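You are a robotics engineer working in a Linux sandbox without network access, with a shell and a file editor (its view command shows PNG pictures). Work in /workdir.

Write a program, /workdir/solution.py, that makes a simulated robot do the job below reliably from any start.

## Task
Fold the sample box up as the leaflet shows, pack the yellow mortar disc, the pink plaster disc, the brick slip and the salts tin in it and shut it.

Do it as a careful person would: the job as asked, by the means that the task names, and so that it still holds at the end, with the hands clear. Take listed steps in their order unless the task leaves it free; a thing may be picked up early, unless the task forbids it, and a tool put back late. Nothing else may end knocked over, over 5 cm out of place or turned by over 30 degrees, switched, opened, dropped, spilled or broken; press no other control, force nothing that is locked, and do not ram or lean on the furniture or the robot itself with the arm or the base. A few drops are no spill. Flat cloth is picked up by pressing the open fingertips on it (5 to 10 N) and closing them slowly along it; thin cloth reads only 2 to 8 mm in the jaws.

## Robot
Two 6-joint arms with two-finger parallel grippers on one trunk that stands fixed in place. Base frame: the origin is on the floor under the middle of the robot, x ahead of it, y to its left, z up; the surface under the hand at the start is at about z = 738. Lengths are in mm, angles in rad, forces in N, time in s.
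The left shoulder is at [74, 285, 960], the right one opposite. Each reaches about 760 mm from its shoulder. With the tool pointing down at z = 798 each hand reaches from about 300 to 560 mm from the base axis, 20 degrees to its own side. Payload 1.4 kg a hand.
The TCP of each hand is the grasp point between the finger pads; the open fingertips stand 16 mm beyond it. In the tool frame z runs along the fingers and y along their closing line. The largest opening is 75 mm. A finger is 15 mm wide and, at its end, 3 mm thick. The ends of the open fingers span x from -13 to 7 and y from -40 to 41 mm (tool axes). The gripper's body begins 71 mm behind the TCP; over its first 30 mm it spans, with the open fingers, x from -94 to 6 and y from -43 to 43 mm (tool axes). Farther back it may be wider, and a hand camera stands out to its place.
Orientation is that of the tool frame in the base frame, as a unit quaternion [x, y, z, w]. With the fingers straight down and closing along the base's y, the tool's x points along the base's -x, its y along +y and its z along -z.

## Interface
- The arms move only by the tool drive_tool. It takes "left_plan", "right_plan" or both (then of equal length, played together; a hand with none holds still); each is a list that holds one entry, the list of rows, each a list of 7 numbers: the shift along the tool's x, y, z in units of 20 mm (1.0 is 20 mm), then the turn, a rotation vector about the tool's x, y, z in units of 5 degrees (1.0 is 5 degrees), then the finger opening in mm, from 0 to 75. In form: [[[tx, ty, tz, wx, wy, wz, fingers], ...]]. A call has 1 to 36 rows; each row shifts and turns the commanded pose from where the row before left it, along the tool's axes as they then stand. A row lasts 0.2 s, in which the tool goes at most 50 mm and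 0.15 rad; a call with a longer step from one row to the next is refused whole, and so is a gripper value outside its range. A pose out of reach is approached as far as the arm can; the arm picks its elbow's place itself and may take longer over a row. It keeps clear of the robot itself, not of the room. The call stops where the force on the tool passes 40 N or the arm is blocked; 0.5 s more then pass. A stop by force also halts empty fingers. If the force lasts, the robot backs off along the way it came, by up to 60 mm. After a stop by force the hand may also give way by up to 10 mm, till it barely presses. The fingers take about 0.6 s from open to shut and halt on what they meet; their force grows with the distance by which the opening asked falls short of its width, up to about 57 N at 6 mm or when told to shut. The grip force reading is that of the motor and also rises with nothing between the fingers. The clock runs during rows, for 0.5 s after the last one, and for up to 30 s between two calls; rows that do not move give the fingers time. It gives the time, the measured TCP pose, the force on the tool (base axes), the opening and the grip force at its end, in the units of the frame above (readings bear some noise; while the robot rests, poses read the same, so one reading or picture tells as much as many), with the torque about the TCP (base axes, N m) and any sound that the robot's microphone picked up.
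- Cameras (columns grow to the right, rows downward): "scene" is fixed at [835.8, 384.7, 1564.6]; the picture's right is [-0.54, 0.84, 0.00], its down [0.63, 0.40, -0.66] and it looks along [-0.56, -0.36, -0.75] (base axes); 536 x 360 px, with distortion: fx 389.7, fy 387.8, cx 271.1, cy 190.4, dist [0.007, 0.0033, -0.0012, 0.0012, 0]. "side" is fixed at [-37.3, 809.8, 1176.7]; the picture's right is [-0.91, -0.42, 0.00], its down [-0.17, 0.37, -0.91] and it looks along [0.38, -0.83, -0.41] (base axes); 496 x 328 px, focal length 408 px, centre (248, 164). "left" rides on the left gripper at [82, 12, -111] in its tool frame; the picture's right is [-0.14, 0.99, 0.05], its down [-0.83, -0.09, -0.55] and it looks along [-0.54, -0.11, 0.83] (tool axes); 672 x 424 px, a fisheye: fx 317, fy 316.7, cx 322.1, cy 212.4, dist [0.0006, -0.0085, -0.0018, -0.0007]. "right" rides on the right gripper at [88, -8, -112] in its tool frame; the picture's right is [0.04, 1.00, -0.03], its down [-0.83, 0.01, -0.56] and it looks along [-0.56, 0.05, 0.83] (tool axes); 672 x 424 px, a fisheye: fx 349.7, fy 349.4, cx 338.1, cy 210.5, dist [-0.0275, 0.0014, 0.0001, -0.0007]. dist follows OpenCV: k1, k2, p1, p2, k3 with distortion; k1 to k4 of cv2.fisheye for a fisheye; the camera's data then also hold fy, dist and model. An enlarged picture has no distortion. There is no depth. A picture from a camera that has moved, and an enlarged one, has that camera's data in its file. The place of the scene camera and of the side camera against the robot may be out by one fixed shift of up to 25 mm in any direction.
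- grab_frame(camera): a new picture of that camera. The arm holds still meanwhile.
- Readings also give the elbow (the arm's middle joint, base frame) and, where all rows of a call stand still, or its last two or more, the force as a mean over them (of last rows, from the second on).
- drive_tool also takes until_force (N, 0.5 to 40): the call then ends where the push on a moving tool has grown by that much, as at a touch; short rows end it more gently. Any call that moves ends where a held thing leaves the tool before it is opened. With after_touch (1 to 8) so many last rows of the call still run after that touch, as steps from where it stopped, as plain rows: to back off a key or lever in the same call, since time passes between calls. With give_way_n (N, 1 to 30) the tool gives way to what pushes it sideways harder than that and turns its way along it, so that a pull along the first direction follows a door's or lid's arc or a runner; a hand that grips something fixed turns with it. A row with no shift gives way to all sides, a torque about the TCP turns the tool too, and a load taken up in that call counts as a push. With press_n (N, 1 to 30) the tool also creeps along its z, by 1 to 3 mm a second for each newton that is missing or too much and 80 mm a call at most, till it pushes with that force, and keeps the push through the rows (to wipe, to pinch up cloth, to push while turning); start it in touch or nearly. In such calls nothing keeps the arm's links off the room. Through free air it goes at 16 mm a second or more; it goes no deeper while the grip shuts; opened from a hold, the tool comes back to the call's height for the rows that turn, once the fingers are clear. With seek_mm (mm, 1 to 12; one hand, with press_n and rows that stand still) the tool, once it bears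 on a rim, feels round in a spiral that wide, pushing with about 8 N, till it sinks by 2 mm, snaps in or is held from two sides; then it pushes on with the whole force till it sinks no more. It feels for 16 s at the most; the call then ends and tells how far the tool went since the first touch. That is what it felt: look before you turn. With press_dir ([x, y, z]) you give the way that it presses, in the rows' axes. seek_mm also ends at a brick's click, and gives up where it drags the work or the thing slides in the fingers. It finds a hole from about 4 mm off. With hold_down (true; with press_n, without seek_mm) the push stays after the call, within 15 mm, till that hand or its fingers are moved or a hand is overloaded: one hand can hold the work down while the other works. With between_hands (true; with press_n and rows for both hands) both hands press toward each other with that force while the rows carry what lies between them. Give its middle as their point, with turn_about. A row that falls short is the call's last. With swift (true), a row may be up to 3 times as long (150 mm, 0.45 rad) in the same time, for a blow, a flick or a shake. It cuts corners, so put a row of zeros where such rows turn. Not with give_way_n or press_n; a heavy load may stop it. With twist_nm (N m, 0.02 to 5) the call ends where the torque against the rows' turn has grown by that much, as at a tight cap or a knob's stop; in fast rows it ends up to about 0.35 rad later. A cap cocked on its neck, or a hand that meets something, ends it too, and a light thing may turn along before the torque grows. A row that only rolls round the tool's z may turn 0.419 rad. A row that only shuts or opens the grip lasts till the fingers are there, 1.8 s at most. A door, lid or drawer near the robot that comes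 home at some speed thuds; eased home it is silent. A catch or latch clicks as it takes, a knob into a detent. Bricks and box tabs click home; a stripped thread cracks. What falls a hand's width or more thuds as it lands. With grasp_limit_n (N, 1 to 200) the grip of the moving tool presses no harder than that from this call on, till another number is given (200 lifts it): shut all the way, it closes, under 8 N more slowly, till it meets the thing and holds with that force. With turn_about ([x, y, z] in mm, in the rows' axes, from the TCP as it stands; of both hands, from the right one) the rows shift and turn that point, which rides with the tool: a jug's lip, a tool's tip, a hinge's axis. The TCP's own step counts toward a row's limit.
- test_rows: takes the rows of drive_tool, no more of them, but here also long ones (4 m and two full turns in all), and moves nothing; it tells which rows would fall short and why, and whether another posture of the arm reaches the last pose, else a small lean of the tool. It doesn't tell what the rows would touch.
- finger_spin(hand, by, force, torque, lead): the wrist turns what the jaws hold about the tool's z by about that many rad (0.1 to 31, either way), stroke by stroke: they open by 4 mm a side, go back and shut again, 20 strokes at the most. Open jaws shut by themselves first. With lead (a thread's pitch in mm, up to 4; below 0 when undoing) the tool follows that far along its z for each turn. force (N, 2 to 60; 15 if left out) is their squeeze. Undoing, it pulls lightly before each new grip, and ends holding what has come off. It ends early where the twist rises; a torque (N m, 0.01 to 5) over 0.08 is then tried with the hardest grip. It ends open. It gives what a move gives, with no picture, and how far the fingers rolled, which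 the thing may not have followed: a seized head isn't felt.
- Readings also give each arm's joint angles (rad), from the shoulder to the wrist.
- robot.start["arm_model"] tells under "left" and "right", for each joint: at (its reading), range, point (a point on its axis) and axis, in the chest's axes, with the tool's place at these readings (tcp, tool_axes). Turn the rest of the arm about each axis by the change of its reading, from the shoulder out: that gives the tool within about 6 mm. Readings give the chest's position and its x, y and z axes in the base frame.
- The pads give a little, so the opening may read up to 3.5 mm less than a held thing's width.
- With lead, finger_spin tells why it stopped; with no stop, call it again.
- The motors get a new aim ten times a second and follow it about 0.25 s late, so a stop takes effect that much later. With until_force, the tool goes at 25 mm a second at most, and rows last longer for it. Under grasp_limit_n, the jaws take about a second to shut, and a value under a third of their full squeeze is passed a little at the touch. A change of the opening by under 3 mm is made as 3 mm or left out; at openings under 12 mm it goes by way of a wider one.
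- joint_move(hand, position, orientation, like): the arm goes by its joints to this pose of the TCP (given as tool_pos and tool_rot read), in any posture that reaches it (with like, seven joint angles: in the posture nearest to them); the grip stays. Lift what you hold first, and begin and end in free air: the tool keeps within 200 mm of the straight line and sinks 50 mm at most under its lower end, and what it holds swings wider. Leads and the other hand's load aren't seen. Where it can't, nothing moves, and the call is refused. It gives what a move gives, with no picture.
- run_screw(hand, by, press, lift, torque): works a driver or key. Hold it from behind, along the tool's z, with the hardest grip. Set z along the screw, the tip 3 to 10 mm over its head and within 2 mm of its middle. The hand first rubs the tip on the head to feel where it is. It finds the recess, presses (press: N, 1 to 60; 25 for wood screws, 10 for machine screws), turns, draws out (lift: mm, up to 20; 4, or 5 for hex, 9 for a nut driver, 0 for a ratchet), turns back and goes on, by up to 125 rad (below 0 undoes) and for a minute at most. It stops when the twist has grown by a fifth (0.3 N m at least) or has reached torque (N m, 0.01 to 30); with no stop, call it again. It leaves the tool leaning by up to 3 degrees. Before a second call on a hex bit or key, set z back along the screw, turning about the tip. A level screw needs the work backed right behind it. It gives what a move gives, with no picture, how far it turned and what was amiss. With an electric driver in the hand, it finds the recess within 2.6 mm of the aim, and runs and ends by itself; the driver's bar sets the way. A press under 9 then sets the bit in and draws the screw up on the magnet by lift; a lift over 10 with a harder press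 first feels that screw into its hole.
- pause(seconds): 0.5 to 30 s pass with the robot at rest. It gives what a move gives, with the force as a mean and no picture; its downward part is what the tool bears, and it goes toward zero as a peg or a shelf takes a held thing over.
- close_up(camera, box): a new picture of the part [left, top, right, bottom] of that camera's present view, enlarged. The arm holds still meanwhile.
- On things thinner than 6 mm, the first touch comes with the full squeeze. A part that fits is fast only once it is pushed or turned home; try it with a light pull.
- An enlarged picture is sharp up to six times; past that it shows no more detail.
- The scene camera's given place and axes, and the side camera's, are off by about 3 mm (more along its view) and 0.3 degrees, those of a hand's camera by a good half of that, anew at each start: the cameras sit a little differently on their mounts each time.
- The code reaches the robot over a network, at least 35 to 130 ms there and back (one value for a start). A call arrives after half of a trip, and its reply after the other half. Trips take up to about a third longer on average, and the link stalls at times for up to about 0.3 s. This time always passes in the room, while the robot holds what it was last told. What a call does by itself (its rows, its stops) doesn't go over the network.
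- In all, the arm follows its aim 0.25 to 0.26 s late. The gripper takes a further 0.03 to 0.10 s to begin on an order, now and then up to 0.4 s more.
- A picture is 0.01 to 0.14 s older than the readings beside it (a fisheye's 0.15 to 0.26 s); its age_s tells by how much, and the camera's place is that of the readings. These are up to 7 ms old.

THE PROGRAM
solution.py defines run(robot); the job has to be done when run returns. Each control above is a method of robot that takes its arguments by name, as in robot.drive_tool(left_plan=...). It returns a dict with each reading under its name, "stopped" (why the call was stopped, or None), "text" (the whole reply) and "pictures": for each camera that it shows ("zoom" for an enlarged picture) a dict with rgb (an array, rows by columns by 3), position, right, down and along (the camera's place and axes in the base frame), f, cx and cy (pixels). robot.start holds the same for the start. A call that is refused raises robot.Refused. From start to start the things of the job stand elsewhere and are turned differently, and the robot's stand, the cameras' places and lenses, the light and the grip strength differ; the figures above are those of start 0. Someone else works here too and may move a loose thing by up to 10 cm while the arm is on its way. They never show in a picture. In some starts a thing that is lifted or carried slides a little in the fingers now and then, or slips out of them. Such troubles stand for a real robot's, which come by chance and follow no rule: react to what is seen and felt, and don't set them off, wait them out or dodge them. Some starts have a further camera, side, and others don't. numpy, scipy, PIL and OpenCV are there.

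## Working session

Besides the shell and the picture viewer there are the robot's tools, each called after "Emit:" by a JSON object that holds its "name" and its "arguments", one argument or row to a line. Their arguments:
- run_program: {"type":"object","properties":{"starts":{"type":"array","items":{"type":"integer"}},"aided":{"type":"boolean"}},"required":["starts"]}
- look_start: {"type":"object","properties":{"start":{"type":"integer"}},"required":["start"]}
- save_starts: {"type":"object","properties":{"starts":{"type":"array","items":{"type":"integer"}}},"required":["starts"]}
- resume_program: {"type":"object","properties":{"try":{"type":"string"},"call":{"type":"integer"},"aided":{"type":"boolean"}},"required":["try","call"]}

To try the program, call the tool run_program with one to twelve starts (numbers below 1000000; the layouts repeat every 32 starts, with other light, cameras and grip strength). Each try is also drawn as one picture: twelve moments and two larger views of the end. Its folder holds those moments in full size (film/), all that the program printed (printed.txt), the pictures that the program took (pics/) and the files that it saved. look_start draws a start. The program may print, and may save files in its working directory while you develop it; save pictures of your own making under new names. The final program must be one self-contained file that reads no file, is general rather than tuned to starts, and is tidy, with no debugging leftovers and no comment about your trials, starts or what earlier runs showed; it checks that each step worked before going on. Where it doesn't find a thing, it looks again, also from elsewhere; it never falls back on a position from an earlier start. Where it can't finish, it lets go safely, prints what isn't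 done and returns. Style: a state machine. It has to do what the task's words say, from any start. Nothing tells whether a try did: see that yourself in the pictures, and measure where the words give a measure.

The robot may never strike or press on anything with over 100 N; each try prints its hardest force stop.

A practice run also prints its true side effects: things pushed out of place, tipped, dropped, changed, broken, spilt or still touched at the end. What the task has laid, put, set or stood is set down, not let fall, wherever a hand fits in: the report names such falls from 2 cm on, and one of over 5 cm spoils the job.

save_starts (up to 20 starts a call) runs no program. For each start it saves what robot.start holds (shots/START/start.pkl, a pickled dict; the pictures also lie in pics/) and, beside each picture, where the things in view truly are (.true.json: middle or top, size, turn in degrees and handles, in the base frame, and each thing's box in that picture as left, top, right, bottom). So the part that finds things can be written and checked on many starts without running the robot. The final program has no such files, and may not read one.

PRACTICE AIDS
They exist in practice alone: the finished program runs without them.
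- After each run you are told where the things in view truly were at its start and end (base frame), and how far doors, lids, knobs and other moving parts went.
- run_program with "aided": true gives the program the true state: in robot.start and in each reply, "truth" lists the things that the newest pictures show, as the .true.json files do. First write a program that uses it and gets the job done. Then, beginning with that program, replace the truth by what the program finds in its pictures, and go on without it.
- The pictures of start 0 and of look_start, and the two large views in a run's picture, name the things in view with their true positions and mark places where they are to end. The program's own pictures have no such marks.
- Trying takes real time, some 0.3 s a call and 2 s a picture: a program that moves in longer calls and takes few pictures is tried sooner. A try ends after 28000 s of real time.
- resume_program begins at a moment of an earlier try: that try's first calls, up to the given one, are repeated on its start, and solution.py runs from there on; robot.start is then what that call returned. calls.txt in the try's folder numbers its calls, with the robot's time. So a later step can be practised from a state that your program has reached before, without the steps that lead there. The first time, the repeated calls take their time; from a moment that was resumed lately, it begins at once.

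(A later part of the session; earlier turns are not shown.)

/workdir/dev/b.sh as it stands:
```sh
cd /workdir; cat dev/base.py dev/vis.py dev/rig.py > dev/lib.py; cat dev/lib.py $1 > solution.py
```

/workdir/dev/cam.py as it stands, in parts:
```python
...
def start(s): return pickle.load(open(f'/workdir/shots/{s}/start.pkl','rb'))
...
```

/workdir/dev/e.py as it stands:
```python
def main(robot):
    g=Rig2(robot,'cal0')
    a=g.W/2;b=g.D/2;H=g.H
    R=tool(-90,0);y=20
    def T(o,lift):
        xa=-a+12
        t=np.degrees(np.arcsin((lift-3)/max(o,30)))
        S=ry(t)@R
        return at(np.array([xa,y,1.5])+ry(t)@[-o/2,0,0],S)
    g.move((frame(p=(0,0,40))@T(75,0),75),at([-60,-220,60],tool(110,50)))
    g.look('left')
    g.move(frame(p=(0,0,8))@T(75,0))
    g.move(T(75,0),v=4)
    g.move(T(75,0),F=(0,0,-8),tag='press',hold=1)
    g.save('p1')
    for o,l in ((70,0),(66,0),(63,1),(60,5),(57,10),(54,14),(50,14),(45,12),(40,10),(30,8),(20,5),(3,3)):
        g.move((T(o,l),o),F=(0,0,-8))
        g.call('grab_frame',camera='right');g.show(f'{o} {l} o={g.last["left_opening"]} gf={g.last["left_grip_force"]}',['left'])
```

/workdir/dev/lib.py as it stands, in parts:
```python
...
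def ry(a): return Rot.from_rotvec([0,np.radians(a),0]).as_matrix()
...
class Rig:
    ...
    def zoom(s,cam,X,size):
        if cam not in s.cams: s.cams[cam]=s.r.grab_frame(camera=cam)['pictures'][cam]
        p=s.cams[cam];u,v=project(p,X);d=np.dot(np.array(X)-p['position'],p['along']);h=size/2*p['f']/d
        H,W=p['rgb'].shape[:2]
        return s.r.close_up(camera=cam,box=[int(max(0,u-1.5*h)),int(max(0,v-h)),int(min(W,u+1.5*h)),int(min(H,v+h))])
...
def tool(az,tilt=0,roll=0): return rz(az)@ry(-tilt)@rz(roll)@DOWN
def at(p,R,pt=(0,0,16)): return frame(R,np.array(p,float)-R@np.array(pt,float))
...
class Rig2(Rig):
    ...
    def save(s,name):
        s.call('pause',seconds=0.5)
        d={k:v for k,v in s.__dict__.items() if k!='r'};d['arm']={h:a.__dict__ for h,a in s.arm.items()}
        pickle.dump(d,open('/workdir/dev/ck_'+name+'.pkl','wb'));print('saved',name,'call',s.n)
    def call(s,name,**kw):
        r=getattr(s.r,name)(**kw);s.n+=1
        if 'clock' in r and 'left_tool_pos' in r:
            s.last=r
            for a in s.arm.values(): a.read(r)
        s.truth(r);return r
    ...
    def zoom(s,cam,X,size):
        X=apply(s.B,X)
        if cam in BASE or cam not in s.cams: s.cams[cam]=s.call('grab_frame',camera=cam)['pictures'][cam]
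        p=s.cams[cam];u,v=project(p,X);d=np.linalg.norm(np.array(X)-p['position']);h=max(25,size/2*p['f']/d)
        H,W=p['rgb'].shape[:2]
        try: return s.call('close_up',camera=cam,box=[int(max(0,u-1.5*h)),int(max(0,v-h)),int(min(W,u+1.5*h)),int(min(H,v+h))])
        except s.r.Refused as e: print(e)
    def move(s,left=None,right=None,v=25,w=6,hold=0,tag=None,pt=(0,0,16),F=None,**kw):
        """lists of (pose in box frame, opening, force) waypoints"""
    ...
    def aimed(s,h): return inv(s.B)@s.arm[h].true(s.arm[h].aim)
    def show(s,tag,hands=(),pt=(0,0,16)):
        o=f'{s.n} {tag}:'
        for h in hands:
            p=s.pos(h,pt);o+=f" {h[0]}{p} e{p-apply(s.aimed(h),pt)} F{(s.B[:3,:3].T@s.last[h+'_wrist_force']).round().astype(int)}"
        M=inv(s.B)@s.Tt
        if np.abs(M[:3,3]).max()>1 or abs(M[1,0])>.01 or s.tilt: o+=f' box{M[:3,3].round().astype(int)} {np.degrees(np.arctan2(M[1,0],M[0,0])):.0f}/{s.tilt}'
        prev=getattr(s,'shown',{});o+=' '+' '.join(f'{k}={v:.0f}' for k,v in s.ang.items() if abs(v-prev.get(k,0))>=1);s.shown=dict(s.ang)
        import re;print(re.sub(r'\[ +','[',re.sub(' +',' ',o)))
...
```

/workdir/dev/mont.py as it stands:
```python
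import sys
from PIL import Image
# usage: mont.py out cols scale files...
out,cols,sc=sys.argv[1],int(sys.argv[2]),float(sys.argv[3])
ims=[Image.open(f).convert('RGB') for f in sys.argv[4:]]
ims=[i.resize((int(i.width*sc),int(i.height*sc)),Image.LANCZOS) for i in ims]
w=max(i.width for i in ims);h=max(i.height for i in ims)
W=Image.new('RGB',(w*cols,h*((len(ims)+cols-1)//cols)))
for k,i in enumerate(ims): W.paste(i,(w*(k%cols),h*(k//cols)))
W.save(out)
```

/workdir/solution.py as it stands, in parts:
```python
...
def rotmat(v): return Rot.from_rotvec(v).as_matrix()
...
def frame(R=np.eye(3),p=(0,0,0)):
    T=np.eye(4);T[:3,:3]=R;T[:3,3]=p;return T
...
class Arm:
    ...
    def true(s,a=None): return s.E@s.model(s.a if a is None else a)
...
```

Emit:
{"name": "resume_program", "arguments": {
  "try": "007_start0",
  "call": 26,
  "aided": true
}}

```text
start 0: the program ran to its end; ended at 34 s after 0 calls; force stops 0; side effects: none; picture: runs/014_start0/film.png
truly, at the start (base frame, mm): sample box middle [411.0, 42.0, 740.0], turned 15.0 degrees; yellow mortar disc middle [455.0, -254.0, 747.0], turned 60.0 degrees; sample box inside top [411.0, 44.0, 741.0], turned 15.0 degrees; pink plaster disc middle [247.0, -174.0, 747.0], turned -177.0 degrees; brick slip middle [371.0, -262.0, 747.0], turned 89.0 degrees; salts tin middle [307.0, -386.0, 748.0], turned 97.0 degrees; sample box left side middle [290.0, 10.0, 740.0], turned to 0.0 degrees (shut 90.0, open 0.0); sample box left back ear middle [261.0, 122.0, 740.0], turned to 0.0 degrees (shut 90.0, open 0.0); sample box left front ear middle [319.0, -101.0, 740.0], turned to -0.0 degrees (shut 90.0, open 0.0); sample box back wall middle [381.0, 156.0, 740.0], turned to -0.0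 degrees (shut 90.0, open 0.0); sample box front wall middle [441.0, -71.0, 740.0], turned to -0.0 degrees (shut 90.0, open 0.0); sample box left lid wing middle [241.0, 239.0, 740.0], turned to 0.0 degrees (shut 90.0, open 0.0); sample box wall top middle [449.0, -102.0, 740.0], turned to -0.0 degrees (shut 90.0, open 0.0); sample box inner wall middle [457.0, -132.0, 740.0], turned to -0.0 degrees (shut 90.0, open 0.0); sample box lid middle [353.0, 264.0, 740.0], turned to 0.0 degrees (shut 90.0, open 0.0); sample box right side middle [533.0, 74.0, 740.0], turned to 0.0 degrees (shut 90.0, open 0.0)
truly, at the end (base frame, mm): sample box middle [411.0, 42.0, 740.0], turned 15.0 degrees; yellow mortar disc middle [455.0, -254.0, 747.0], turned 60.0 degrees; sample box inside top [411.0, 44.0, 741.0], turned 15.0 degrees; pink plaster disc middle [247.0, -174.0, 747.0], turned -177.0 degrees; brick slip middle [371.0, -262.0, 747.0], turned 89.0 degrees; salts tin middle [307.0, -386.0, 748.0], turned 97.0 degrees; sample box back wall middle [381.0, 156.0, 740.0], turned to -0.0 degrees (shut 90.0, open 0.0); sample box wall top middle [449.0, -102.0, 740.0], turned to -0.0 degrees (shut 90.0, open 0.0); sample box front wall middle [441.0, -71.0, 740.0], turned to -0.0 degrees (shut 90.0, open 0.0); sample box inner wall middle [457.0, -132.0, 740.0], turned to -0.0 degrees (shut 90.0, open 0.0); sample box right back ear middle [503.0, 186.0, 740.0], turned to 0.0 degrees (shut 90.0, open 0.0); sample box lid middle [353.0, 264.0, 740.0], turned to 0.0 degrees (shut 90.0, open 0.0); sample box right front ear middle [562.0, -38.0, 740.0], turned to -0.0 degrees (shut 90.0, open 0.0); sample box left back ear middle [261.0, 122.0, 740.0], turned to 0.0 degrees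 (shut 90.0, open 0.0); sample box left front ear middle [319.0, -101.0, 740.0], turned to -0.0 degrees (shut 90.0, open 0.0); sample box right side middle [533.0, 74.0, 740.0], turned to 0.0 degrees (shut 90.0, open 0.0)
truly, parts that move: sample box left side turns from 90 (shut) to 0 (open) degrees: 0 at the start, 0 to 0 on the way, 0 at the end; sample box left back ear turns from 90 (shut) to 0 (open) degrees: 0 at the start, 0 to 0 on the way, 0 at the end; sample box left front ear turns from 90 (shut) to 0 (open) degrees: -0 at the start, -0 to -0 on the way, -0 at the end; sample box back wall turns from 90 (shut) to 0 (open) degrees: -0 at the start, -0 to -0 on the way, -0 at the end; sample box front wall turns from 90 (shut) to 0 (open) degrees: -0 at the start, -0 to -0 on the way, -0 at the end; sample box left lid wing turns from 90 (shut) to 0 (open) degrees: 0 at the start, 0 to 0 on the way, 0 at the end; sample box wall top turns from 90 (shut) to 0 (open) degrees: -0 at the start, -0 to -0 on the way, -0 at the end; sample box inner wall turns from 90 (shut) to 0 (open) degrees: -0 at the start, -0 to -0 on the way, -0 at the end
ERR unreachable right [ -50.6 -210.9   64.9] [   2.9   45.1   -3.1   70.1   47.  -116.1] -0.008950387315113773
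```

```bash
cd /workdir; cat > dev/dry.py <<'E'
import sys,pickle,runpy,numpy as np,io,contextlib
M=runpy.run_path('/workdir/solution.py');globals().update({k:M[k] for k in ('frame','Rot','rotmat')})
class Fake:
    class Refused(Exception): pass
    def __init__(s,ck):
        d=pickle.load(open(f'/workdir/dev/ck_{ck}.pkl','rb'));s.start=dict(d['last']);s.start['pictures']=d['cams'];s.cmd={h:a['cmd'] for h,a in d['arm'].items()};s.st=dict(s.start);s.t=0
    def drive_tool(s,**kw):
        for h in s.cmd:
            for r in kw.get(h+'_plan',[[]])[0]:
                assert np.linalg.norm(r[:3])*20<=50 and np.linalg.norm(r[3:6])*5<=8.59 and 0<=r[6]<=75,r
                s.cmd[h]=s.cmd[h]@frame(rotmat(np.radians(r[3:6])*5),np.array(r[:3])*20);s.st[h+'_opening']=r[6]
            s.st[h+'_tool_pos']=list(s.cmd[h][:3,3]);s.st[h+'_tool_rot']=list(Rot.from_matrix(s.cmd[h][:3,:3]).as_quat())
        return dict(s.st)
    def pause(s,**kw): return dict(s.st)
    grab_frame=close_up=pause
G=M['main'].__globals__
G['Rig2'].look=lambda s,h,fix=True:s.arm[h].true()
G['Rig2'].save=lambda s,n:None
o=io.StringIO()
try:
    with contextlib.redirect_stdout(o): M['main'](Fake(sys.argv[1]))
    print('dry ok', *[l for l in o.getvalue().split('\n') if 'WARN' in l],sep='\n')
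except Exception:
    print(o.getvalue()[-300:]);import traceback;print(traceback.format_exc()[-900:])
E
sed -i 's/tool(110,50)/tool(80,50,20)/' dev/e.py; sh dev/b.sh dev/e.py; python3 dev/dry.py cal0
```

```text
Traceback (most recent call last):
  File "/workdir/dev/dry.py", line 21, in <module>
    with contextlib.redirect_stdout(o): M['main'](Fake(sys.argv[1]))
                                        ~~~~~~~~~^^^^^^^^^^^^^^^^^^^
  File "/workdir/solution.py", line 316, in main
    g.move((frame(p=(0,0,40))@T(75,0),75),at([-60,-220,60],tool(80,50,20)))
    ~~~~~~^^^^^^^^^^^^^^^^^^^^^^^^^^^^^^^^^^^^^^^^^^^^^^^^^^^^^^^^^^^^^^^^^
  File "/workdir/solution.py", line 255, in move
    if m<0.015: raise RuntimeError(f'unreachable {h} {apply(inv(s.B)@T,(0,0,16))} {np.degrees(a)} {m}')
                ^^^^^^^^^^^^^^^^^^^^^^^^^^^^^^^^^^^^^^^^^^^^^^^^^^^^^^^^^^^^^^^^^^^^^^^^^^^^^^^^^^^^^^^
RuntimeError: unreachable right [ -60. -220.   60.] [  -0.9   31.9   21.8   43.    51.8 -115.6] -0.0004869870456127856
```

```bash
cd /workdir; sed -i 's/at(\[-60,-220,60\],tool(80,50,20))/at([-90,-190,70],tool(90,55,-70))/' dev/e.py; sh dev/b.sh dev/e.py; python3 dev/dry.py cal0
```

```text
dry ok
```

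Emit:
{"name": "resume_program", "arguments": {
  "try": "007_start0",
  "call": 26,
  "aided": true
}}

```text
start 0: the program ran to its end; ended at 60 s after 31 calls; force stops 0; side effects: post box is still touched; picture: runs/015_start0/film.png
truly, at the start (base frame, mm): sample box middle [411.0, 42.0, 740.0], turned 15.0 degrees; yellow mortar disc middle [455.0, -254.0, 747.0], turned 60.0 degrees; sample box inside top [411.0, 44.0, 741.0], turned 15.0 degrees; pink plaster disc middle [247.0, -174.0, 747.0], turned -177.0 degrees; brick slip middle [371.0, -262.0, 747.0], turned 89.0 degrees; salts tin middle [307.0, -386.0, 748.0], turned 97.0 degrees; sample box left side middle [290.0, 10.0, 740.0], turned to 0.0 degrees (shut 90.0, open 0.0); sample box left back ear middle [261.0, 122.0, 740.0], turned to 0.0 degrees (shut 90.0, open 0.0); sample box left front ear middle [319.0, -101.0, 740.0], turned to -0.0 degrees (shut 90.0, open 0.0); sample box back wall middle [381.0, 156.0, 740.0], turned to -0.0 degrees (shut 90.0, open 0.0); sample box front wall middle [441.0, -71.0, 740.0], turned to -0.0 degrees (shut 90.0, open 0.0); sample box left lid wing middle [241.0, 239.0, 740.0], turned to 0.0 degrees (shut 90.0, open 0.0); sample box wall top middle [449.0, -102.0, 740.0], turned to -0.0 degrees (shut 90.0, open 0.0); sample box inner wall middle [457.0, -132.0, 740.0], turned to -0.0 degrees (shut 90.0, open 0.0); sample box lid middle [353.0, 264.0, 740.0], turned to 0.0 degrees (shut 90.0, open 0.0); sample box right side middle [533.0, 74.0, 740.0], turned to 0.0 degrees (shut 90.0, open 0.0)
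truly, at the end (base frame, mm): sample box middle [410.0, 41.0, 740.0], turned 14.0 degrees; yellow mortar disc middle [455.0, -254.0, 747.0], turned 60.0 degrees; sample box inside top [410.0, 42.0, 741.0], turned 14.0 degrees; pink plaster disc middle [247.0, -174.0, 747.0], turned -177.0 degrees; brick slip middle [371.0, -262.0, 747.0], turned 89.0 degrees; salts tin middle [307.0, -386.0, 748.0], turned 97.0 degrees; sample box left side middle [288.0, 9.0, 740.0], turned to 0.4 degrees (shut 90.0, open 0.0); sample box left back ear middle [260.0, 121.0, 740.0], turned to 0.0 degrees (shut 90.0, open 0.0); sample box inner wall middle [455.0, -134.0, 740.0], turned to -0.0 degrees (shut 90.0, open 0.0); sample box left front ear middle [317.0, -103.0, 740.0], turned to 0.0 degrees (shut 90.0, open 0.0); sample box wall top middle [447.0, -104.0, 740.0], turned to -0.0 degrees (shut 90.0, open 0.0); sample box back wall middle [381.0, 154.0, 740.0], turned to 0.0 degrees (shut 90.0, open 0.0); sample box front wall middle [439.0, -73.0, 740.0], turned to 0.0 degrees (shut 90.0, open 0.0); sample box left lid wing middle [240.0, 238.0, 740.0], turned to 0.0 degrees (shut 90.0, open 0.0); sample box right side middle [531.0, 72.0, 740.0], turned to 0.0 degrees (shut 90.0, open 0.0); sample box lid middle [353.0, 263.0, 740.0], turned to -0.0 degrees (shut 90.0, open 0.0)
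truly, parts that move: sample box left side turns from 90 (shut) to 0 (open) degrees: 0 at the start, 0 to 4.8 on the way, 0.4 at the end; sample box left back ear turns from 90 (shut) to 0 (open) degrees: 0 at the start, 0 to 0 on the way, 0 at the end; sample box left front ear turns from 90 (shut) to 0 (open) degrees: -0 at the start, -0 to -0 on the way, 0 at the end; sample box back wall turns from 90 (shut) to 0 (open) degrees: -0 at the start, -0 to -0 on the way, 0 at the end; sample box front wall turns from 90 (shut) to 0 (open) degrees: -0 at the start, -0 to -0 on the way, 0 at the end; sample box left lid wing turns from 90 (shut) to 0 (open) degrees: 0 at the start, 0 to 0 on the way, 0 at the end; sample box wall top turns from 90 (shut) to 0 (open) degrees: -0 at the start, -0 to -0 on the way, -0 at the end; sample box inner wall turns from 90 (shut) to 0 (open) degrees: -0 at the start, -0 to -0 on the way, -0 at the end
look left [3.7 3.5 0.2 0.1 0.  0.3] (132, 137, 0.28)
32 press: l[-123.6 22.2 -2.6] e[-1.1 2.2 -2.6] F[1 3 9] 
saved p1 call 33
35 70 0 o=69.5 gf=0.1: l[-120.8 23.4 -2.5] e[-0.8 3.4 -2.5] F[-3 2 9] 
37 66 0 o=65.7 gf=0.1: l[-119.5 23.4 -2.4] e[-1.6 3.4 -2.4] F[-3 2 7] 
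39 63 1 o=63.5 gf=4.5: l[-120.1 23.5 -2.4] e[-3.6 3.5 -2.9] F[-4 5 7] 
41 60 5 o=60.4 gf=4.1: l[-120.3 23.4 -0.2] e[-5.4 3.4 -2.7] F[-4 2 8] sideL=5
43 57 10 o=57.0 gf=0.0: l[-119.8 23. 2.9] e[-6.5 3. -2.1] F[-4 3 9] box[2 -1 0] 0/0 sideL=0
45 54 14 o=54.0 gf=0.3: l[-117.9 23.1 4.9] e[-6.4 3.1 -2.1] F[-3 3 9] box[2 -1 0] 0/0 
47 50 14 o=49.4 gf=0.1: l[-116.6 23.2 5. ] e[-7.2 3.2 -2. ] F[-4 2 7] 
49 45 12 o=45.2 gf=0.0: l[-114.1 22.6 4.3] e[-7.1 2.6 -1.7] F[-1 -1 9] 
51 40 10 o=39.9 gf=0.0: l[-112.5 22.6 3.6] e[-7.8 2.6 -1.4] F[0 -3 6] 
53 30 8 o=29.6 gf=0.1: l[-108.3 22.7 1.5] e[-8.5 2.7 -2.5] F[-5 4 9] 
55 20 5 o=19.4 gf=0.1: l[-105. 21.3 0.3] e[-10.1 1.3 -1.9] F[1 -3 8] 
57 3 3 o=2.7 gf=0.0: l[-97.7 21.4 -0.7] e[-11.2 1.4 -2.2] F[1 -5 8] box[-1 -1 0] -1/0
```

```bash
cd /workdir; cat > dev/e.py <<'E'
def main(robot):
    g=Rig2(robot,'p1')
    a=g.W/2;b=g.D/2;H=g.H
    R=tool(-90,0);y=20
    def T(o,lift):
        xa=-a+12
        t=np.degrees(np.arcsin((lift-3)/max(o,30)))
        S=ry(t)@R
        return at(np.array([xa,y,1.5])+ry(t)@[-o/2,0,0],S)
    def sh(t,z=False):
        if z: g.zoom('right',[-a-25,y,10],70)
        else: g.call('grab_frame',camera='right')
        g.show(f'{t} o={g.last["left_opening"]} gf={g.last["left_grip_force"]}',['left'])
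    g.move((T(64,0),64),F=(0,0,-8));sh('a',1)
    g.move((T(64,0),61),F=(0,0,-20));sh('b')
    g.move((T(61,0),0),F=(0,0,-20),grasp_limit_n=9);sh('c')
    for l in (3,6,9,12,15,18):
        g.move((T(max(10,g.last["left_opening"]),l),0),F=(0,0,-20));sh(l,1)
        if g.last["left_opening"]<30: break
    g.move((g.aimed('left'),75),F=(0,0,-2),hold=3,grasp_limit_n=200);sh('open',1)
E
sh dev/b.sh dev/e.py;python3 dev/dry.py p1
```

```text
dry ok
```

Emit:
{"name": "resume_program", "arguments": {
  "try": "015_start0",
  "call": 33,
  "aided": true
}}

```text
start 0: the program ran to its end; ended at 57 s after 28 calls; force stops 0; side effects: post box is still touched; picture: runs/016_start0/film.png
truly, at the start (base frame, mm): sample box middle [411.0, 42.0, 740.0], turned 15.0 degrees; yellow mortar disc middle [455.0, -254.0, 747.0], turned 60.0 degrees; sample box inside top [411.0, 44.0, 741.0], turned 15.0 degrees; pink plaster disc middle [247.0, -174.0, 747.0], turned -177.0 degrees; brick slip middle [371.0, -262.0, 747.0], turned 89.0 degrees; salts tin middle [307.0, -386.0, 748.0], turned 97.0 degrees; sample box left side middle [290.0, 10.0, 740.0], turned to 0.0 degrees (shut 90.0, open 0.0); sample box left back ear middle [261.0, 122.0, 740.0], turned to 0.0 degrees (shut 90.0, open 0.0); sample box left front ear middle [319.0, -101.0, 740.0], turned to -0.0 degrees (shut 90.0, open 0.0); sample box back wall middle [381.0, 156.0, 740.0], turned to -0.0 degrees (shut 90.0, open 0.0); sample box front wall middle [441.0, -71.0, 740.0], turned to -0.0 degrees (shut 90.0, open 0.0); sample box left lid wing middle [241.0, 239.0, 740.0], turned to 0.0 degrees (shut 90.0, open 0.0); sample box wall top middle [449.0, -102.0, 740.0], turned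 to -0.0 degrees (shut 90.0, open 0.0); sample box inner wall middle [457.0, -132.0, 740.0], turned to -0.0 degrees (shut 90.0, open 0.0); sample box lid middle [353.0, 264.0, 740.0], turned to 0.0 degrees (shut 90.0, open 0.0); sample box right side middle [533.0, 74.0, 740.0], turned to 0.0 degrees (shut 90.0, open 0.0)
truly, at the end (base frame, mm): sample box middle [412.0, 42.0, 740.0], turned 15.0 degrees; yellow mortar disc middle [455.0, -254.0, 747.0], turned 60.0 degrees; sample box inside top [412.0, 44.0, 741.0], turned 15.0 degrees; pink plaster disc middle [247.0, -174.0, 747.0], turned -177.0 degrees; brick slip middle [371.0, -262.0, 747.0], turned 89.0 degrees; salts tin middle [307.0, -386.0, 748.0], turned 97.0 degrees; sample box left side middle [291.0, 11.0, 741.0], turned to 2.2 degrees (shut 90.0, open 0.0); sample box left back ear middle [262.0, 122.0, 741.0], turned to 0.0 degrees (shut 90.0, open 0.0); sample box inner wall middle [458.0, -131.0, 740.0], turned to -0.0 degrees (shut 90.0, open 0.0); sample box left front ear middle [320.0, -101.0, 741.0], turned to -0.0 degrees (shut 90.0, open 0.0); sample box wall top middle [450.0, -102.0, 740.0], turned to -0.0 degrees (shut 90.0, open 0.0); sample box front wall middle [442.0, -71.0, 740.0], turned to 0.0 degrees (shut 90.0, open 0.0); sample box back wall middle [382.0, 156.0, 740.0], turned to -0.0 degrees (shut 90.0, open 0.0); sample box left lid wing middle [242.0, 239.0, 740.0], turned to 0.0 degrees (shut 90.0, open 0.0); sample box right front ear middle [563.0, -37.0, 740.0], turned to 0.0 degrees (shut 90.0, open 0.0); sample box lid middle [354.0, 265.0, 740.0], turned to 0.0 degrees (shut 90.0, open 0.0)
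truly, parts that move: sample box left side turns from 90 (shut) to 0 (open) degrees: 0 at the start, 0 to 17.9 on the way, 2.2 at the end; sample box left back ear turns from 90 (shut) to 0 (open) degrees: 0 at the start, 0 to 0 on the way, 0 at the end; sample box left front ear turns from 90 (shut) to 0 (open) degrees: -0 at the start, -0 to -0 on the way, -0 at the end; sample box back wall turns from 90 (shut) to 0 (open) degrees: -0 at the start, -0 to -0 on the way, -0 at the end; sample box front wall turns from 90 (shut) to 0 (open) degrees: -0 at the start, -0 to -0 on the way, 0 at the end; sample box left lid wing turns from 90 (shut) to 0 (open) degrees: 0 at the start, 0 to 0 on the way, 0 at the end; sample box wall top turns from 90 (shut) to 0 (open) degrees: -0 at the start, -0 to -0 on the way, -0 at the end; sample box inner wall turns from 90 (shut) to 0 (open) degrees: -0 at the start, -0 to -0 on the way, -0 at the end
36 a o=64.6 gf=5.1: l[-119.9 23.4 -2.6] e[-2.9 3.4 -2.6] F[-3 3 10] box[-2 0 0] 0/0 
38 b o=61.6 gf=5.6: l[-121.5 23.2 -3.9] e[-4.5 3.2 -3.9] F[-2 -1 19] 
40 c o=60.8 gf=20.9: l[-121.3 23.4 -3.8] e[-5.9 3.4 -3.8] F[-3 1 20] 
43 3 o=60.8 gf=11.7: l[-121.2 23.5 -2.6] e[-5.8 3.5 -4.1] F[-5 0 19] sideL=2
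46 6 o=60.8 gf=11.2: l[-120.8 23.8 -1.2] e[-5.5 3.8 -4.2] F[-5 0 17] sideL=5
49 9 o=60.8 gf=10.9: l[-120.7 23.7 -0.1] e[-5.5 3.7 -4.6] F[-5 1 17] box[0 0 0] -1/0 sideL=8
52 12 o=60.4 gf=10.0: l[-120.3 23.7 1.4] e[-5.2 3.7 -4.6] F[-6 2 19] box[0 0 0] -1/0 sideL=11
55 15 o=60.4 gf=9.2: l[-119.5 24. 3. ] e[-4.9 4. -4.5] F[-7 3 19] box[0 0 0] -1/0 sideL=14
58 18 o=60.0 gf=8.0: l[-118.8 24.1 4.7] e[-4.5 4.1 -4.3] F[-6 2 18] box[0 0 0] -1/0 sideL=18
61 open o=74.9 gf=0.0: l[-123.1 24.1 10.8] e[-8.8 4.1 1.8] F[-5 3 2] sideL=2
```

```bash
cd /workdir; ls runs/016_start0/pics | grep -v json | tr '\n' ' '; python3 dev/mont.py dev/m.png 2 0.8 $(ls runs/016_start0/pics/*zoom*.png | sed -n '1p;3p;5p;7p')
```

```text
044_right.png 045_zoom.png 047_right.png 049_right.png 051_right.png 052_zoom.png 054_right.png 055_zoom.png 058_right.png 059_zoom.png 061_right.png 062_zoom.png 064_right.png 065_zoom.png 067_right.png 068_zoom.png 071_right.png 072_zoom.png 
```

View /workdir/dev/m.png

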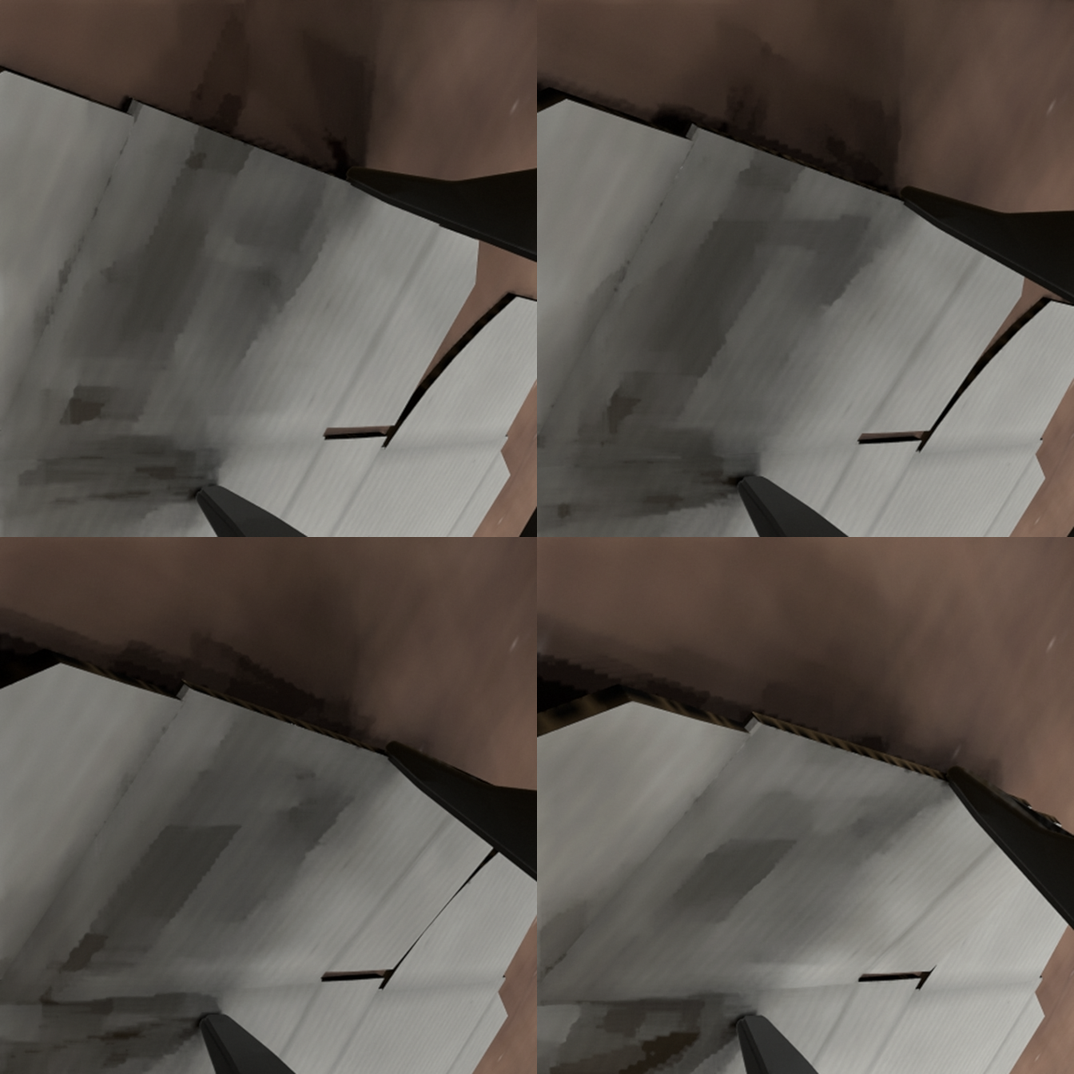

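```bash
cd /workdir; cat > dev/e.py <<'E'
def main(robot):
    g=Rig2(robot,'p1')
    a=g.W/2;b=g.D/2;H=g.H
    R=tool(-90,0);y=20;d=6
    def T(th):
        B=np.array([-d-H*np.cos(np.radians(th)),H*np.sin(np.radians(th))-3]);o=np.linalg.norm(B)
        t=np.degrees(np.arctan2(B[1],-B[0]))
        return at(np.array([-a+d,y,1.5])+ry(t)@[-o/2,0,0],ry(t)@R)
    def sh(t,z=False):
        if z: g.zoom('right',[-a-25,y,10],90)
        else: g.call('grab_frame',camera='right')
        g.show(f'{t} o={g.last["left_opening"]} gf={g.last["left_grip_force"]}',['left'])
    g.move((T(0),64),F=(0,0,-8))
    g.move((T(0),61),F=(0,0,-20))
    g.move((T(0),0),F=(0,0,-20),grasp_limit_n=14);sh('c')
    for l in (15,25,35,45,55,65):
        g.move((T(l),0),F=(0,0,-15 if l<30 else -8),w=3);sh(l,1)
        if g.last["left_opening"]<30: break
    g.move((g.aimed('left'),75),F=(0,0,-4),hold=1,grasp_limit_n=200);sh('open',1)
    for t in (1,5,20):
        g.call('pause',seconds=t);sh('wait')
    g.save('p2')
E
sh dev/b.sh dev/e.py;python3 dev/dry.py p1
```

```text
dry ok
```

Emit:
{"name": "resume_program", "arguments": {
  "try": "015_start0",
  "call": 33,
  "aided": true
}}

```text
start 0: the program ran to its end; ended at 87 s after 20 calls; force stops 0; side effects: post box is still touched; post box left side is still touched; picture: runs/017_start0/film.png
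truly, at the start (base frame, mm): sample box middle [411.0, 42.0, 740.0], turned 15.0 degrees; yellow mortar disc middle [455.0, -254.0, 747.0], turned 60.0 degrees; sample box inside top [411.0, 44.0, 741.0], turned 15.0 degrees; pink plaster disc middle [247.0, -174.0, 747.0], turned -177.0 degrees; brick slip middle [371.0, -262.0, 747.0], turned 89.0 degrees; salts tin middle [307.0, -386.0, 748.0], turned 97.0 degrees; sample box left side middle [290.0, 10.0, 740.0], turned to 0.0 degrees (shut 90.0, open 0.0); sample box left back ear middle [261.0, 122.0, 740.0], turned to 0.0 degrees (shut 90.0, open 0.0); sample box left front ear middle [319.0, -101.0, 740.0], turned to -0.0 degrees (shut 90.0, open 0.0); sample box back wall middle [381.0, 156.0, 740.0], turned to -0.0 degrees (shut 90.0, open 0.0); sample box front wall middle [441.0, -71.0, 740.0], turned to -0.0 degrees (shut 90.0, open 0.0); sample box left lid wing middle [241.0, 239.0, 740.0], turned to 0.0 degrees (shut 90.0, open 0.0); sample box wall top middle [449.0, -102.0, 740.0], turned to -0.0 degrees (shut 90.0, open 0.0); sample box inner wall middle [457.0, -132.0, 740.0], turned to -0.0 degrees (shut 90.0, open 0.0); sample box lid middle [353.0, 264.0, 740.0], turned to 0.0 degrees (shut 90.0, open 0.0); sample box right side middle [533.0, 74.0, 740.0], turned to 0.0 degrees (shut 90.0, open 0.0)
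truly, at the end (base frame, mm): sample box middle [410.0, 41.0, 740.0], turned 15.0 degrees; yellow mortar disc middle [455.0, -254.0, 747.0], turned 60.0 degrees; sample box inside top [409.0, 43.0, 741.0], turned 15.0 degrees; pink plaster disc middle [247.0, -174.0, 747.0], turned -177.0 degrees; brick slip middle [371.0, -262.0, 747.0], turned 89.0 degrees; salts tin middle [307.0, -386.0, 748.0], turned 97.0 degrees; sample box left side middle [288.0, 9.0, 740.0], turned to 0.0 degrees (shut 90.0, open 0.0); sample box left back ear middle [259.0, 121.0, 740.0], turned to 0.0 degrees (shut 90.0, open 0.0); sample box inner wall middle [455.0, -133.0, 740.0], turned to -0.0 degrees (shut 90.0, open 0.0); sample box left front ear middle [318.0, -102.0, 740.0], turned to 0.0 degrees (shut 90.0, open 0.0); sample box wall top middle [447.0, -103.0, 740.0], turned to -0.0 degrees (shut 90.0, open 0.0); sample box front wall middle [439.0, -72.0, 740.0], turned to 0.0 degrees (shut 90.0, open 0.0); sample box back wall middle [380.0, 155.0, 740.0], turned to 0.0 degrees (shut 90.0, open 0.0); sample box left lid wing middle [239.0, 238.0, 740.0], turned to 0.0 degrees (shut 90.0, open 0.0); sample box right front ear middle [560.0, -38.0, 740.0], turned to 0.0 degrees (shut 90.0, open 0.0); sample box lid middle [351.0, 263.0, 740.0], turned to -0.0 degrees (shut 90.0, open 0.0)
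truly, parts that move: sample box left side turns from 90 (shut) to 0 (open) degrees: 0 at the start, 0 to 0.2 on the way, 0 at the end; sample box left back ear turns from 90 (shut) to 0 (open) degrees: 0 at the start, 0 to 0 on the way, 0 at the end; sample box left front ear turns from 90 (shut) to 0 (open) degrees: -0 at the start, -0 to -0 on the way, 0 at the end; sample box back wall turns from 90 (shut) to 0 (open) degrees: -0 at the start, -0 to -0 on the way, 0 at the end; sample box front wall turns from 90 (shut) to 0 (open) degrees: -0 at the start, -0 to -0 on the way, 0 at the end; sample box left lid wing turns from 90 (shut) to 0 (open) degrees: 0 at the start, 0 to 0 on the way, 0 at the end; sample box wall top turns from 90 (shut) to 0 (open) degrees: -0 at the start, -0 to -0 on the way, -0 at the end; sample box inner wall turns from 90 (shut) to 0 (open) degrees: -0 at the start, -0 to -0 on the way, -0 at the end
37 c o=57.4 gf=9.7: l[-125. 22.7 -3.8] e[-3.1 2.7 -3.8] F[0 -2 19] 
40 15 o=45.6 gf=0.0: l[-120. 23.3 2.4] e[1. 3.3 -4.8] F[-5 3 14] 
43 25 o=19.4 gf=0.0: l[-110.5 22.6 1.5] e[8.8 2.6 -10.2] F[-3 5 12] box[-3 0 0] 0/0 
46 open o=74.5 gf=0.2: l[-132.7 24. 14.6] e[-13.4 4. 2.8] F[-2 -2 6] box[-2 0 0] 0/0 
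48 wait o=74.5 gf=0.0: l[-132.7 24. 14.6] e[-13.4 4. 2.8] F[-2 -1 6] box[-2 0 0] 0/0 
50 wait o=74.5 gf=0.1: l[-132.6 24.1 14.6] e[-13.4 4.1 2.8] F[-1 -2 6] box[-2 0 0] 0/0 
52 wait o=74.9 gf=0.0: l[-132.6 24.1 14.5] e[-13.3 4.1 2.7] F[-2 -2 7] box[-1 -1 0] 0/0 
saved p2 call 53
```

```bash
cd /workdir; cat > dev/e.py <<'E'
def main(robot):
    g=Rig2(robot,'p1')
    a=g.W/2;b=g.D/2;H=g.H
    R=tool(-90,0);y=20
    def T(o,t):
        return at(np.array([-a+10,y,1.5])+ry(t)@[-o/2,0,0],ry(t)@R)
    def sh(t,z=False):
        if z: g.zoom('right',[-a-25,y,10],90)
        else: g.call('grab_frame',camera='right')
        g.show(f'{t} o={g.last["left_opening"]} gf={g.last["left_grip_force"]}',['left'])
    print(H)
    g.move((T(68,-2),68),F=(0,0,-8));sh('a')
    g.move((T(68,-2),68),F=(0,0,-20))
    g.move([(T(65,0),65),(T(65,5),65),(T(62,10),62),(T(62,15),62)],F=(0,0,-20));sh('b')
    for l,o in ((22,62),(30,59),(38,59),(46,59)):
        g.move((T(o,l),o),F=(0,0,-20),w=4);sh(l,1)
    g.save('p2')
    g.move((g.aimed('left'),75),F=(0,0,-4),hold=1);sh('open',1)
    for t in (1,20):
        g.call('pause',seconds=t);sh('wait')
    g.save('p3')
E
sh dev/b.sh dev/e.py;python3 dev/dry.py p1
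```

```text
dry ok
```

Emit:
{"name": "resume_program", "arguments": {
  "try": "015_start0",
  "call": 33,
  "aided": true
}}

```text
start 0: the program ran to its end; ended at 80 s after 26 calls; force stops 0; side effects: post box is still touched; picture: runs/018_start0/film.png
truly, at the start (base frame, mm): sample box middle [411.0, 42.0, 740.0], turned 15.0 degrees; yellow mortar disc middle [455.0, -254.0, 747.0], turned 60.0 degrees; sample box inside top [411.0, 44.0, 741.0], turned 15.0 degrees; pink plaster disc middle [247.0, -174.0, 747.0], turned -177.0 degrees; brick slip middle [371.0, -262.0, 747.0], turned 89.0 degrees; salts tin middle [307.0, -386.0, 748.0], turned 97.0 degrees; sample box left side middle [290.0, 10.0, 740.0], turned to 0.0 degrees (shut 90.0, open 0.0); sample box left back ear middle [261.0, 122.0, 740.0], turned to 0.0 degrees (shut 90.0, open 0.0); sample box left front ear middle [319.0, -101.0, 740.0], turned to -0.0 degrees (shut 90.0, open 0.0); sample box back wall middle [381.0, 156.0, 740.0], turned to -0.0 degrees (shut 90.0, open 0.0); sample box front wall middle [441.0, -71.0, 740.0], turned to -0.0 degrees (shut 90.0, open 0.0); sample box left lid wing middle [241.0, 239.0, 740.0], turned to 0.0 degrees (shut 90.0, open 0.0); sample box wall top middle [449.0, -102.0, 740.0], turned to -0.0 degrees (shut 90.0, open 0.0); sample box inner wall middle [457.0, -132.0, 740.0], turned to -0.0 degrees (shut 90.0, open 0.0); sample box lid middle [353.0, 264.0, 740.0], turned to 0.0 degrees (shut 90.0, open 0.0); sample box right side middle [533.0, 74.0, 740.0], turned to 0.0 degrees (shut 90.0, open 0.0)
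truly, at the end (base frame, mm): sample box middle [416.0, 41.0, 740.0], turned 15.0 degrees; yellow mortar disc middle [455.0, -254.0, 747.0], turned 60.0 degrees; sample box inside top [416.0, 42.0, 741.0], turned 15.0 degrees; pink plaster disc middle [247.0, -174.0, 747.0], turned -177.0 degrees; brick slip middle [371.0, -262.0, 747.0], turned 89.0 degrees; salts tin middle [307.0, -386.0, 748.0], turned 97.0 degrees; sample box left side middle [296.0, 8.0, 743.0], turned to 7.3 degrees (shut 90.0, open 0.0); sample box left back ear middle [266.0, 119.0, 743.0], turned to 0.0 degrees (shut 90.0, open 0.0); sample box left front ear middle [326.0, -103.0, 743.0], turned to 0.0 degrees (shut 90.0, open 0.0); sample box inner wall middle [463.0, -133.0, 740.0], turned to -0.0 degrees (shut 90.0, open 0.0); sample box wall top middle [455.0, -103.0, 740.0], turned to -0.0 degrees (shut 90.0, open 0.0); sample box front wall middle [447.0, -73.0, 740.0], turned to 0.1 degrees (shut 90.0, open 0.0); sample box back wall middle [386.0, 154.0, 740.0], turned to 0.0 degrees (shut 90.0, open 0.0); sample box left lid wing middle [245.0, 236.0, 740.0], turned to 0.0 degrees (shut 90.0, open 0.0); sample box right side middle [538.0, 74.0, 740.0], turned to 0.0 degrees (shut 90.0, open 0.0); sample box lid middle [356.0, 263.0, 740.0], turned to -0.0 degrees (shut 90.0, open 0.0)
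truly, parts that move: sample box left side turns from 90 (shut) to 0 (open) degrees: 0 at the start, 0 to 26.6 on the way, 7.3 at the end; sample box left back ear turns from 90 (shut) to 0 (open) degrees: 0 at the start, 0 to 0 on the way, 0 at the end; sample box left front ear turns from 90 (shut) to 0 (open) degrees: -0 at the start, -0 to -0 on the way, 0 at the end; sample box back wall turns from 90 (shut) to 0 (open) degrees: -0 at the start, -0 to -0 on the way, 0 at the end; sample box front wall turns from 90 (shut) to 0 (open) degrees: -0 at the start, -0 to 0.1 on the way, 0.1 at the end; sample box left lid wing turns from 90 (shut) to 0 (open) degrees: 0 at the start, 0 to 0 on the way, 0 at the end; sample box wall top turns from 90 (shut) to 0 (open) degrees: -0 at the start, -0 to -0 on the way, -0 at the end; sample box inner wall turns from 90 (shut) to 0 (open) degrees: -0 at the start, -0 to -0 on the way, -0 at the end
55.78530272392541
35 a o=67.6 gf=0.1: l[-121.2 23.6 -2.7] e[-0.2 3.6 -3. ] F[-2 2 8] 
38 b o=63.8 gf=10.6: l[-117.7 24.6 4.9] e[-0.7 4.6 -4.6] F[-5 0 21] sideL=18
41 22 o=63.1 gf=6.5: l[-115.4 24.7 8.6] e[0.4 4.7 -4.5] F[-7 3 19] sideL=27
44 30 o=58.1 gf=0.0: l[-112.4 24.7 11.5] e[0.2 4.7 -4.7] F[-6 3 19] box[2 0 0] 0/0 sideL=7
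47 38 o=58.1 gf=0.0: l[-110.1 24.6 15. ] e[0.1 4.6 -4.7] F[-8 4 19] box[2 -1 0] 0/0 
50 46 o=57.8 gf=0.1: l[-107.2 24.8 17.9] e[0.3 4.8 -4.9] F[-6 5 20] box[2 -1 0] 0/0 
saved p2 call 51
54 open o=74.5 gf=0.2: l[-111.4 20.2 28.5] e[-3.9 0.2 5.8] F[-7 7 8] box[5 -2 0] 0/0 
56 wait o=74.5 gf=0.0: l[-111.3 20.2 28.4] e[-3.8 0.2 5.7] F[-8 7 8] box[5 -2 0] 0/0 
58 wait o=74.1 gf=0.1: l[-111.3 20.2 28.4] e[-3.8 0.2 5.6] F[-8 6 10] box[5 -2 0] 0/0 
saved p3 call 59
```

```bash
cd /workdir; cat > dev/e.py <<'E'
def main(robot):
    g=Rig2(robot,'p3')
    a=g.W/2;b=g.D/2;H=g.H
    R=tool(-90,0);y=20
    def T(o,t,d=10,z=1.5):
        return at(np.array([-a+d,y,z])+ry(t)@[-o/2,0,0],ry(t)@R)
    def sh(t,z=False):
        if z: g.zoom('right',[-a-25,y,10],90)
        else: g.call('grab_frame',camera='right')
        g.show(f'{t} o={g.last["left_opening"]} gf={g.last["left_grip_force"]}',['left'])
    def gap(t,th,d):
        c=ry(-t)@[-d,0,-1.5];s=H*np.sin(np.radians(th))-3
        return -c[0]+np.sqrt(max(0,H*H-(s-c[2])**2))
    for k in range(4):
        g.B=g.Tt.copy();th=g.ang['sideL']
        if th>45: break
        g.move([(T(75,10,14,12),75),(T(75,0,14,5),75)])
        o=gap(0,th,13)
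        g.move((T(o,0,13),o),F=(0,0,-4),hold=1)
        g.move((T(o,0,13),o),F=(0,0,-16))
        g.move([(T(gap(t,th,d),t,d),gap(t,th,d)) for t,d in ((3,11),(10,10),(17,9),(24,8),(30,7))],F=(0,0,-16),w=7);sh('lift')
        g.move((T(75,30,12,4),75),hold=1);sh('open')
    g.B=g.Tt.copy()
    g.move([(T(75,10,14,12),75),(T(75,0,14,5),75)])
    g.save('p4')
    for o in (50,40,30,20,10,4):
        g.move((T(o,0,min(o/2,6)),o),F=(0,0,-5));sh(o)
    for t in (0,15,30,45):
        g.move((T(3,0,1.5),3),F=(0,0,-5),hold=2)
        g.move((T(3,t,1.5),3),F=(0,0,-5));sh(f'tilt {t}')
        g.move((T(75,t/2,37,22),75),hold=1);sh('open')
    g.call('pause',seconds=20);sh('wait')
    g.save('p5')
E
sh dev/b.sh dev/e.py;python3 dev/dry.py p3
```

```text
5.9] F[-7 6 7] 
108 tilt 15 o=3.0 gf=0.0: l[-95.5 22.6 -11.7] e[1.4 2.6 -13.5] F[-7 6 7] 
110 open o=75.0 gf=0.0: l[-96.9 19. 29.1] e[0.3 -1. 2.2] F[-7 6 7] 
113 tilt 30 o=3.0 gf=0.0: l[-90.6 20.3 -15.2] e[6.2 0.3 -17.5] F[-7 6 7] 
115 open o=75.0 gf=0.0: l[-95.9 19. 33.7] e[0.4 -1. 2. ] F[-7 6 7] 

Traceback (most recent call last):
  File "/workdir/dev/dry.py", line 21, in <module>
    with contextlib.redirect_stdout(o): M['main'](Fake(sys.argv[1]))
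                                        ~~~~~~~~~^^^^^^^^^^^^^^^^^^^
  File "/workdir/solution.py", line 336, in main
    g.move((T(3,t,1.5),3),F=(0,0,-5));sh(f'tilt {t}')
    ~~~~~~^^^^^^^^^^^^^^^^^^^^^^^^^^^
  File "/workdir/solution.py", line 255, in move
    if m<0.015: raise RuntimeError(f'unreachable {h} {apply(inv(s.B)@T,(0,0,16))} {np.degrees(a)} {m}')
                ^^^^^^^^^^^^^^^^^^^^^^^^^^^^^^^^^^^^^^^^^^^^^^^^^^^^^^^^^^^^^^^^^^^^^^^^^^^^^^^^^^^^^^^
RuntimeError: unreachable left [-96.6  20.    2.6] [-35.1  76.5 -43.1  87.6 -34.7  48.7] -0.024026335723357217
```

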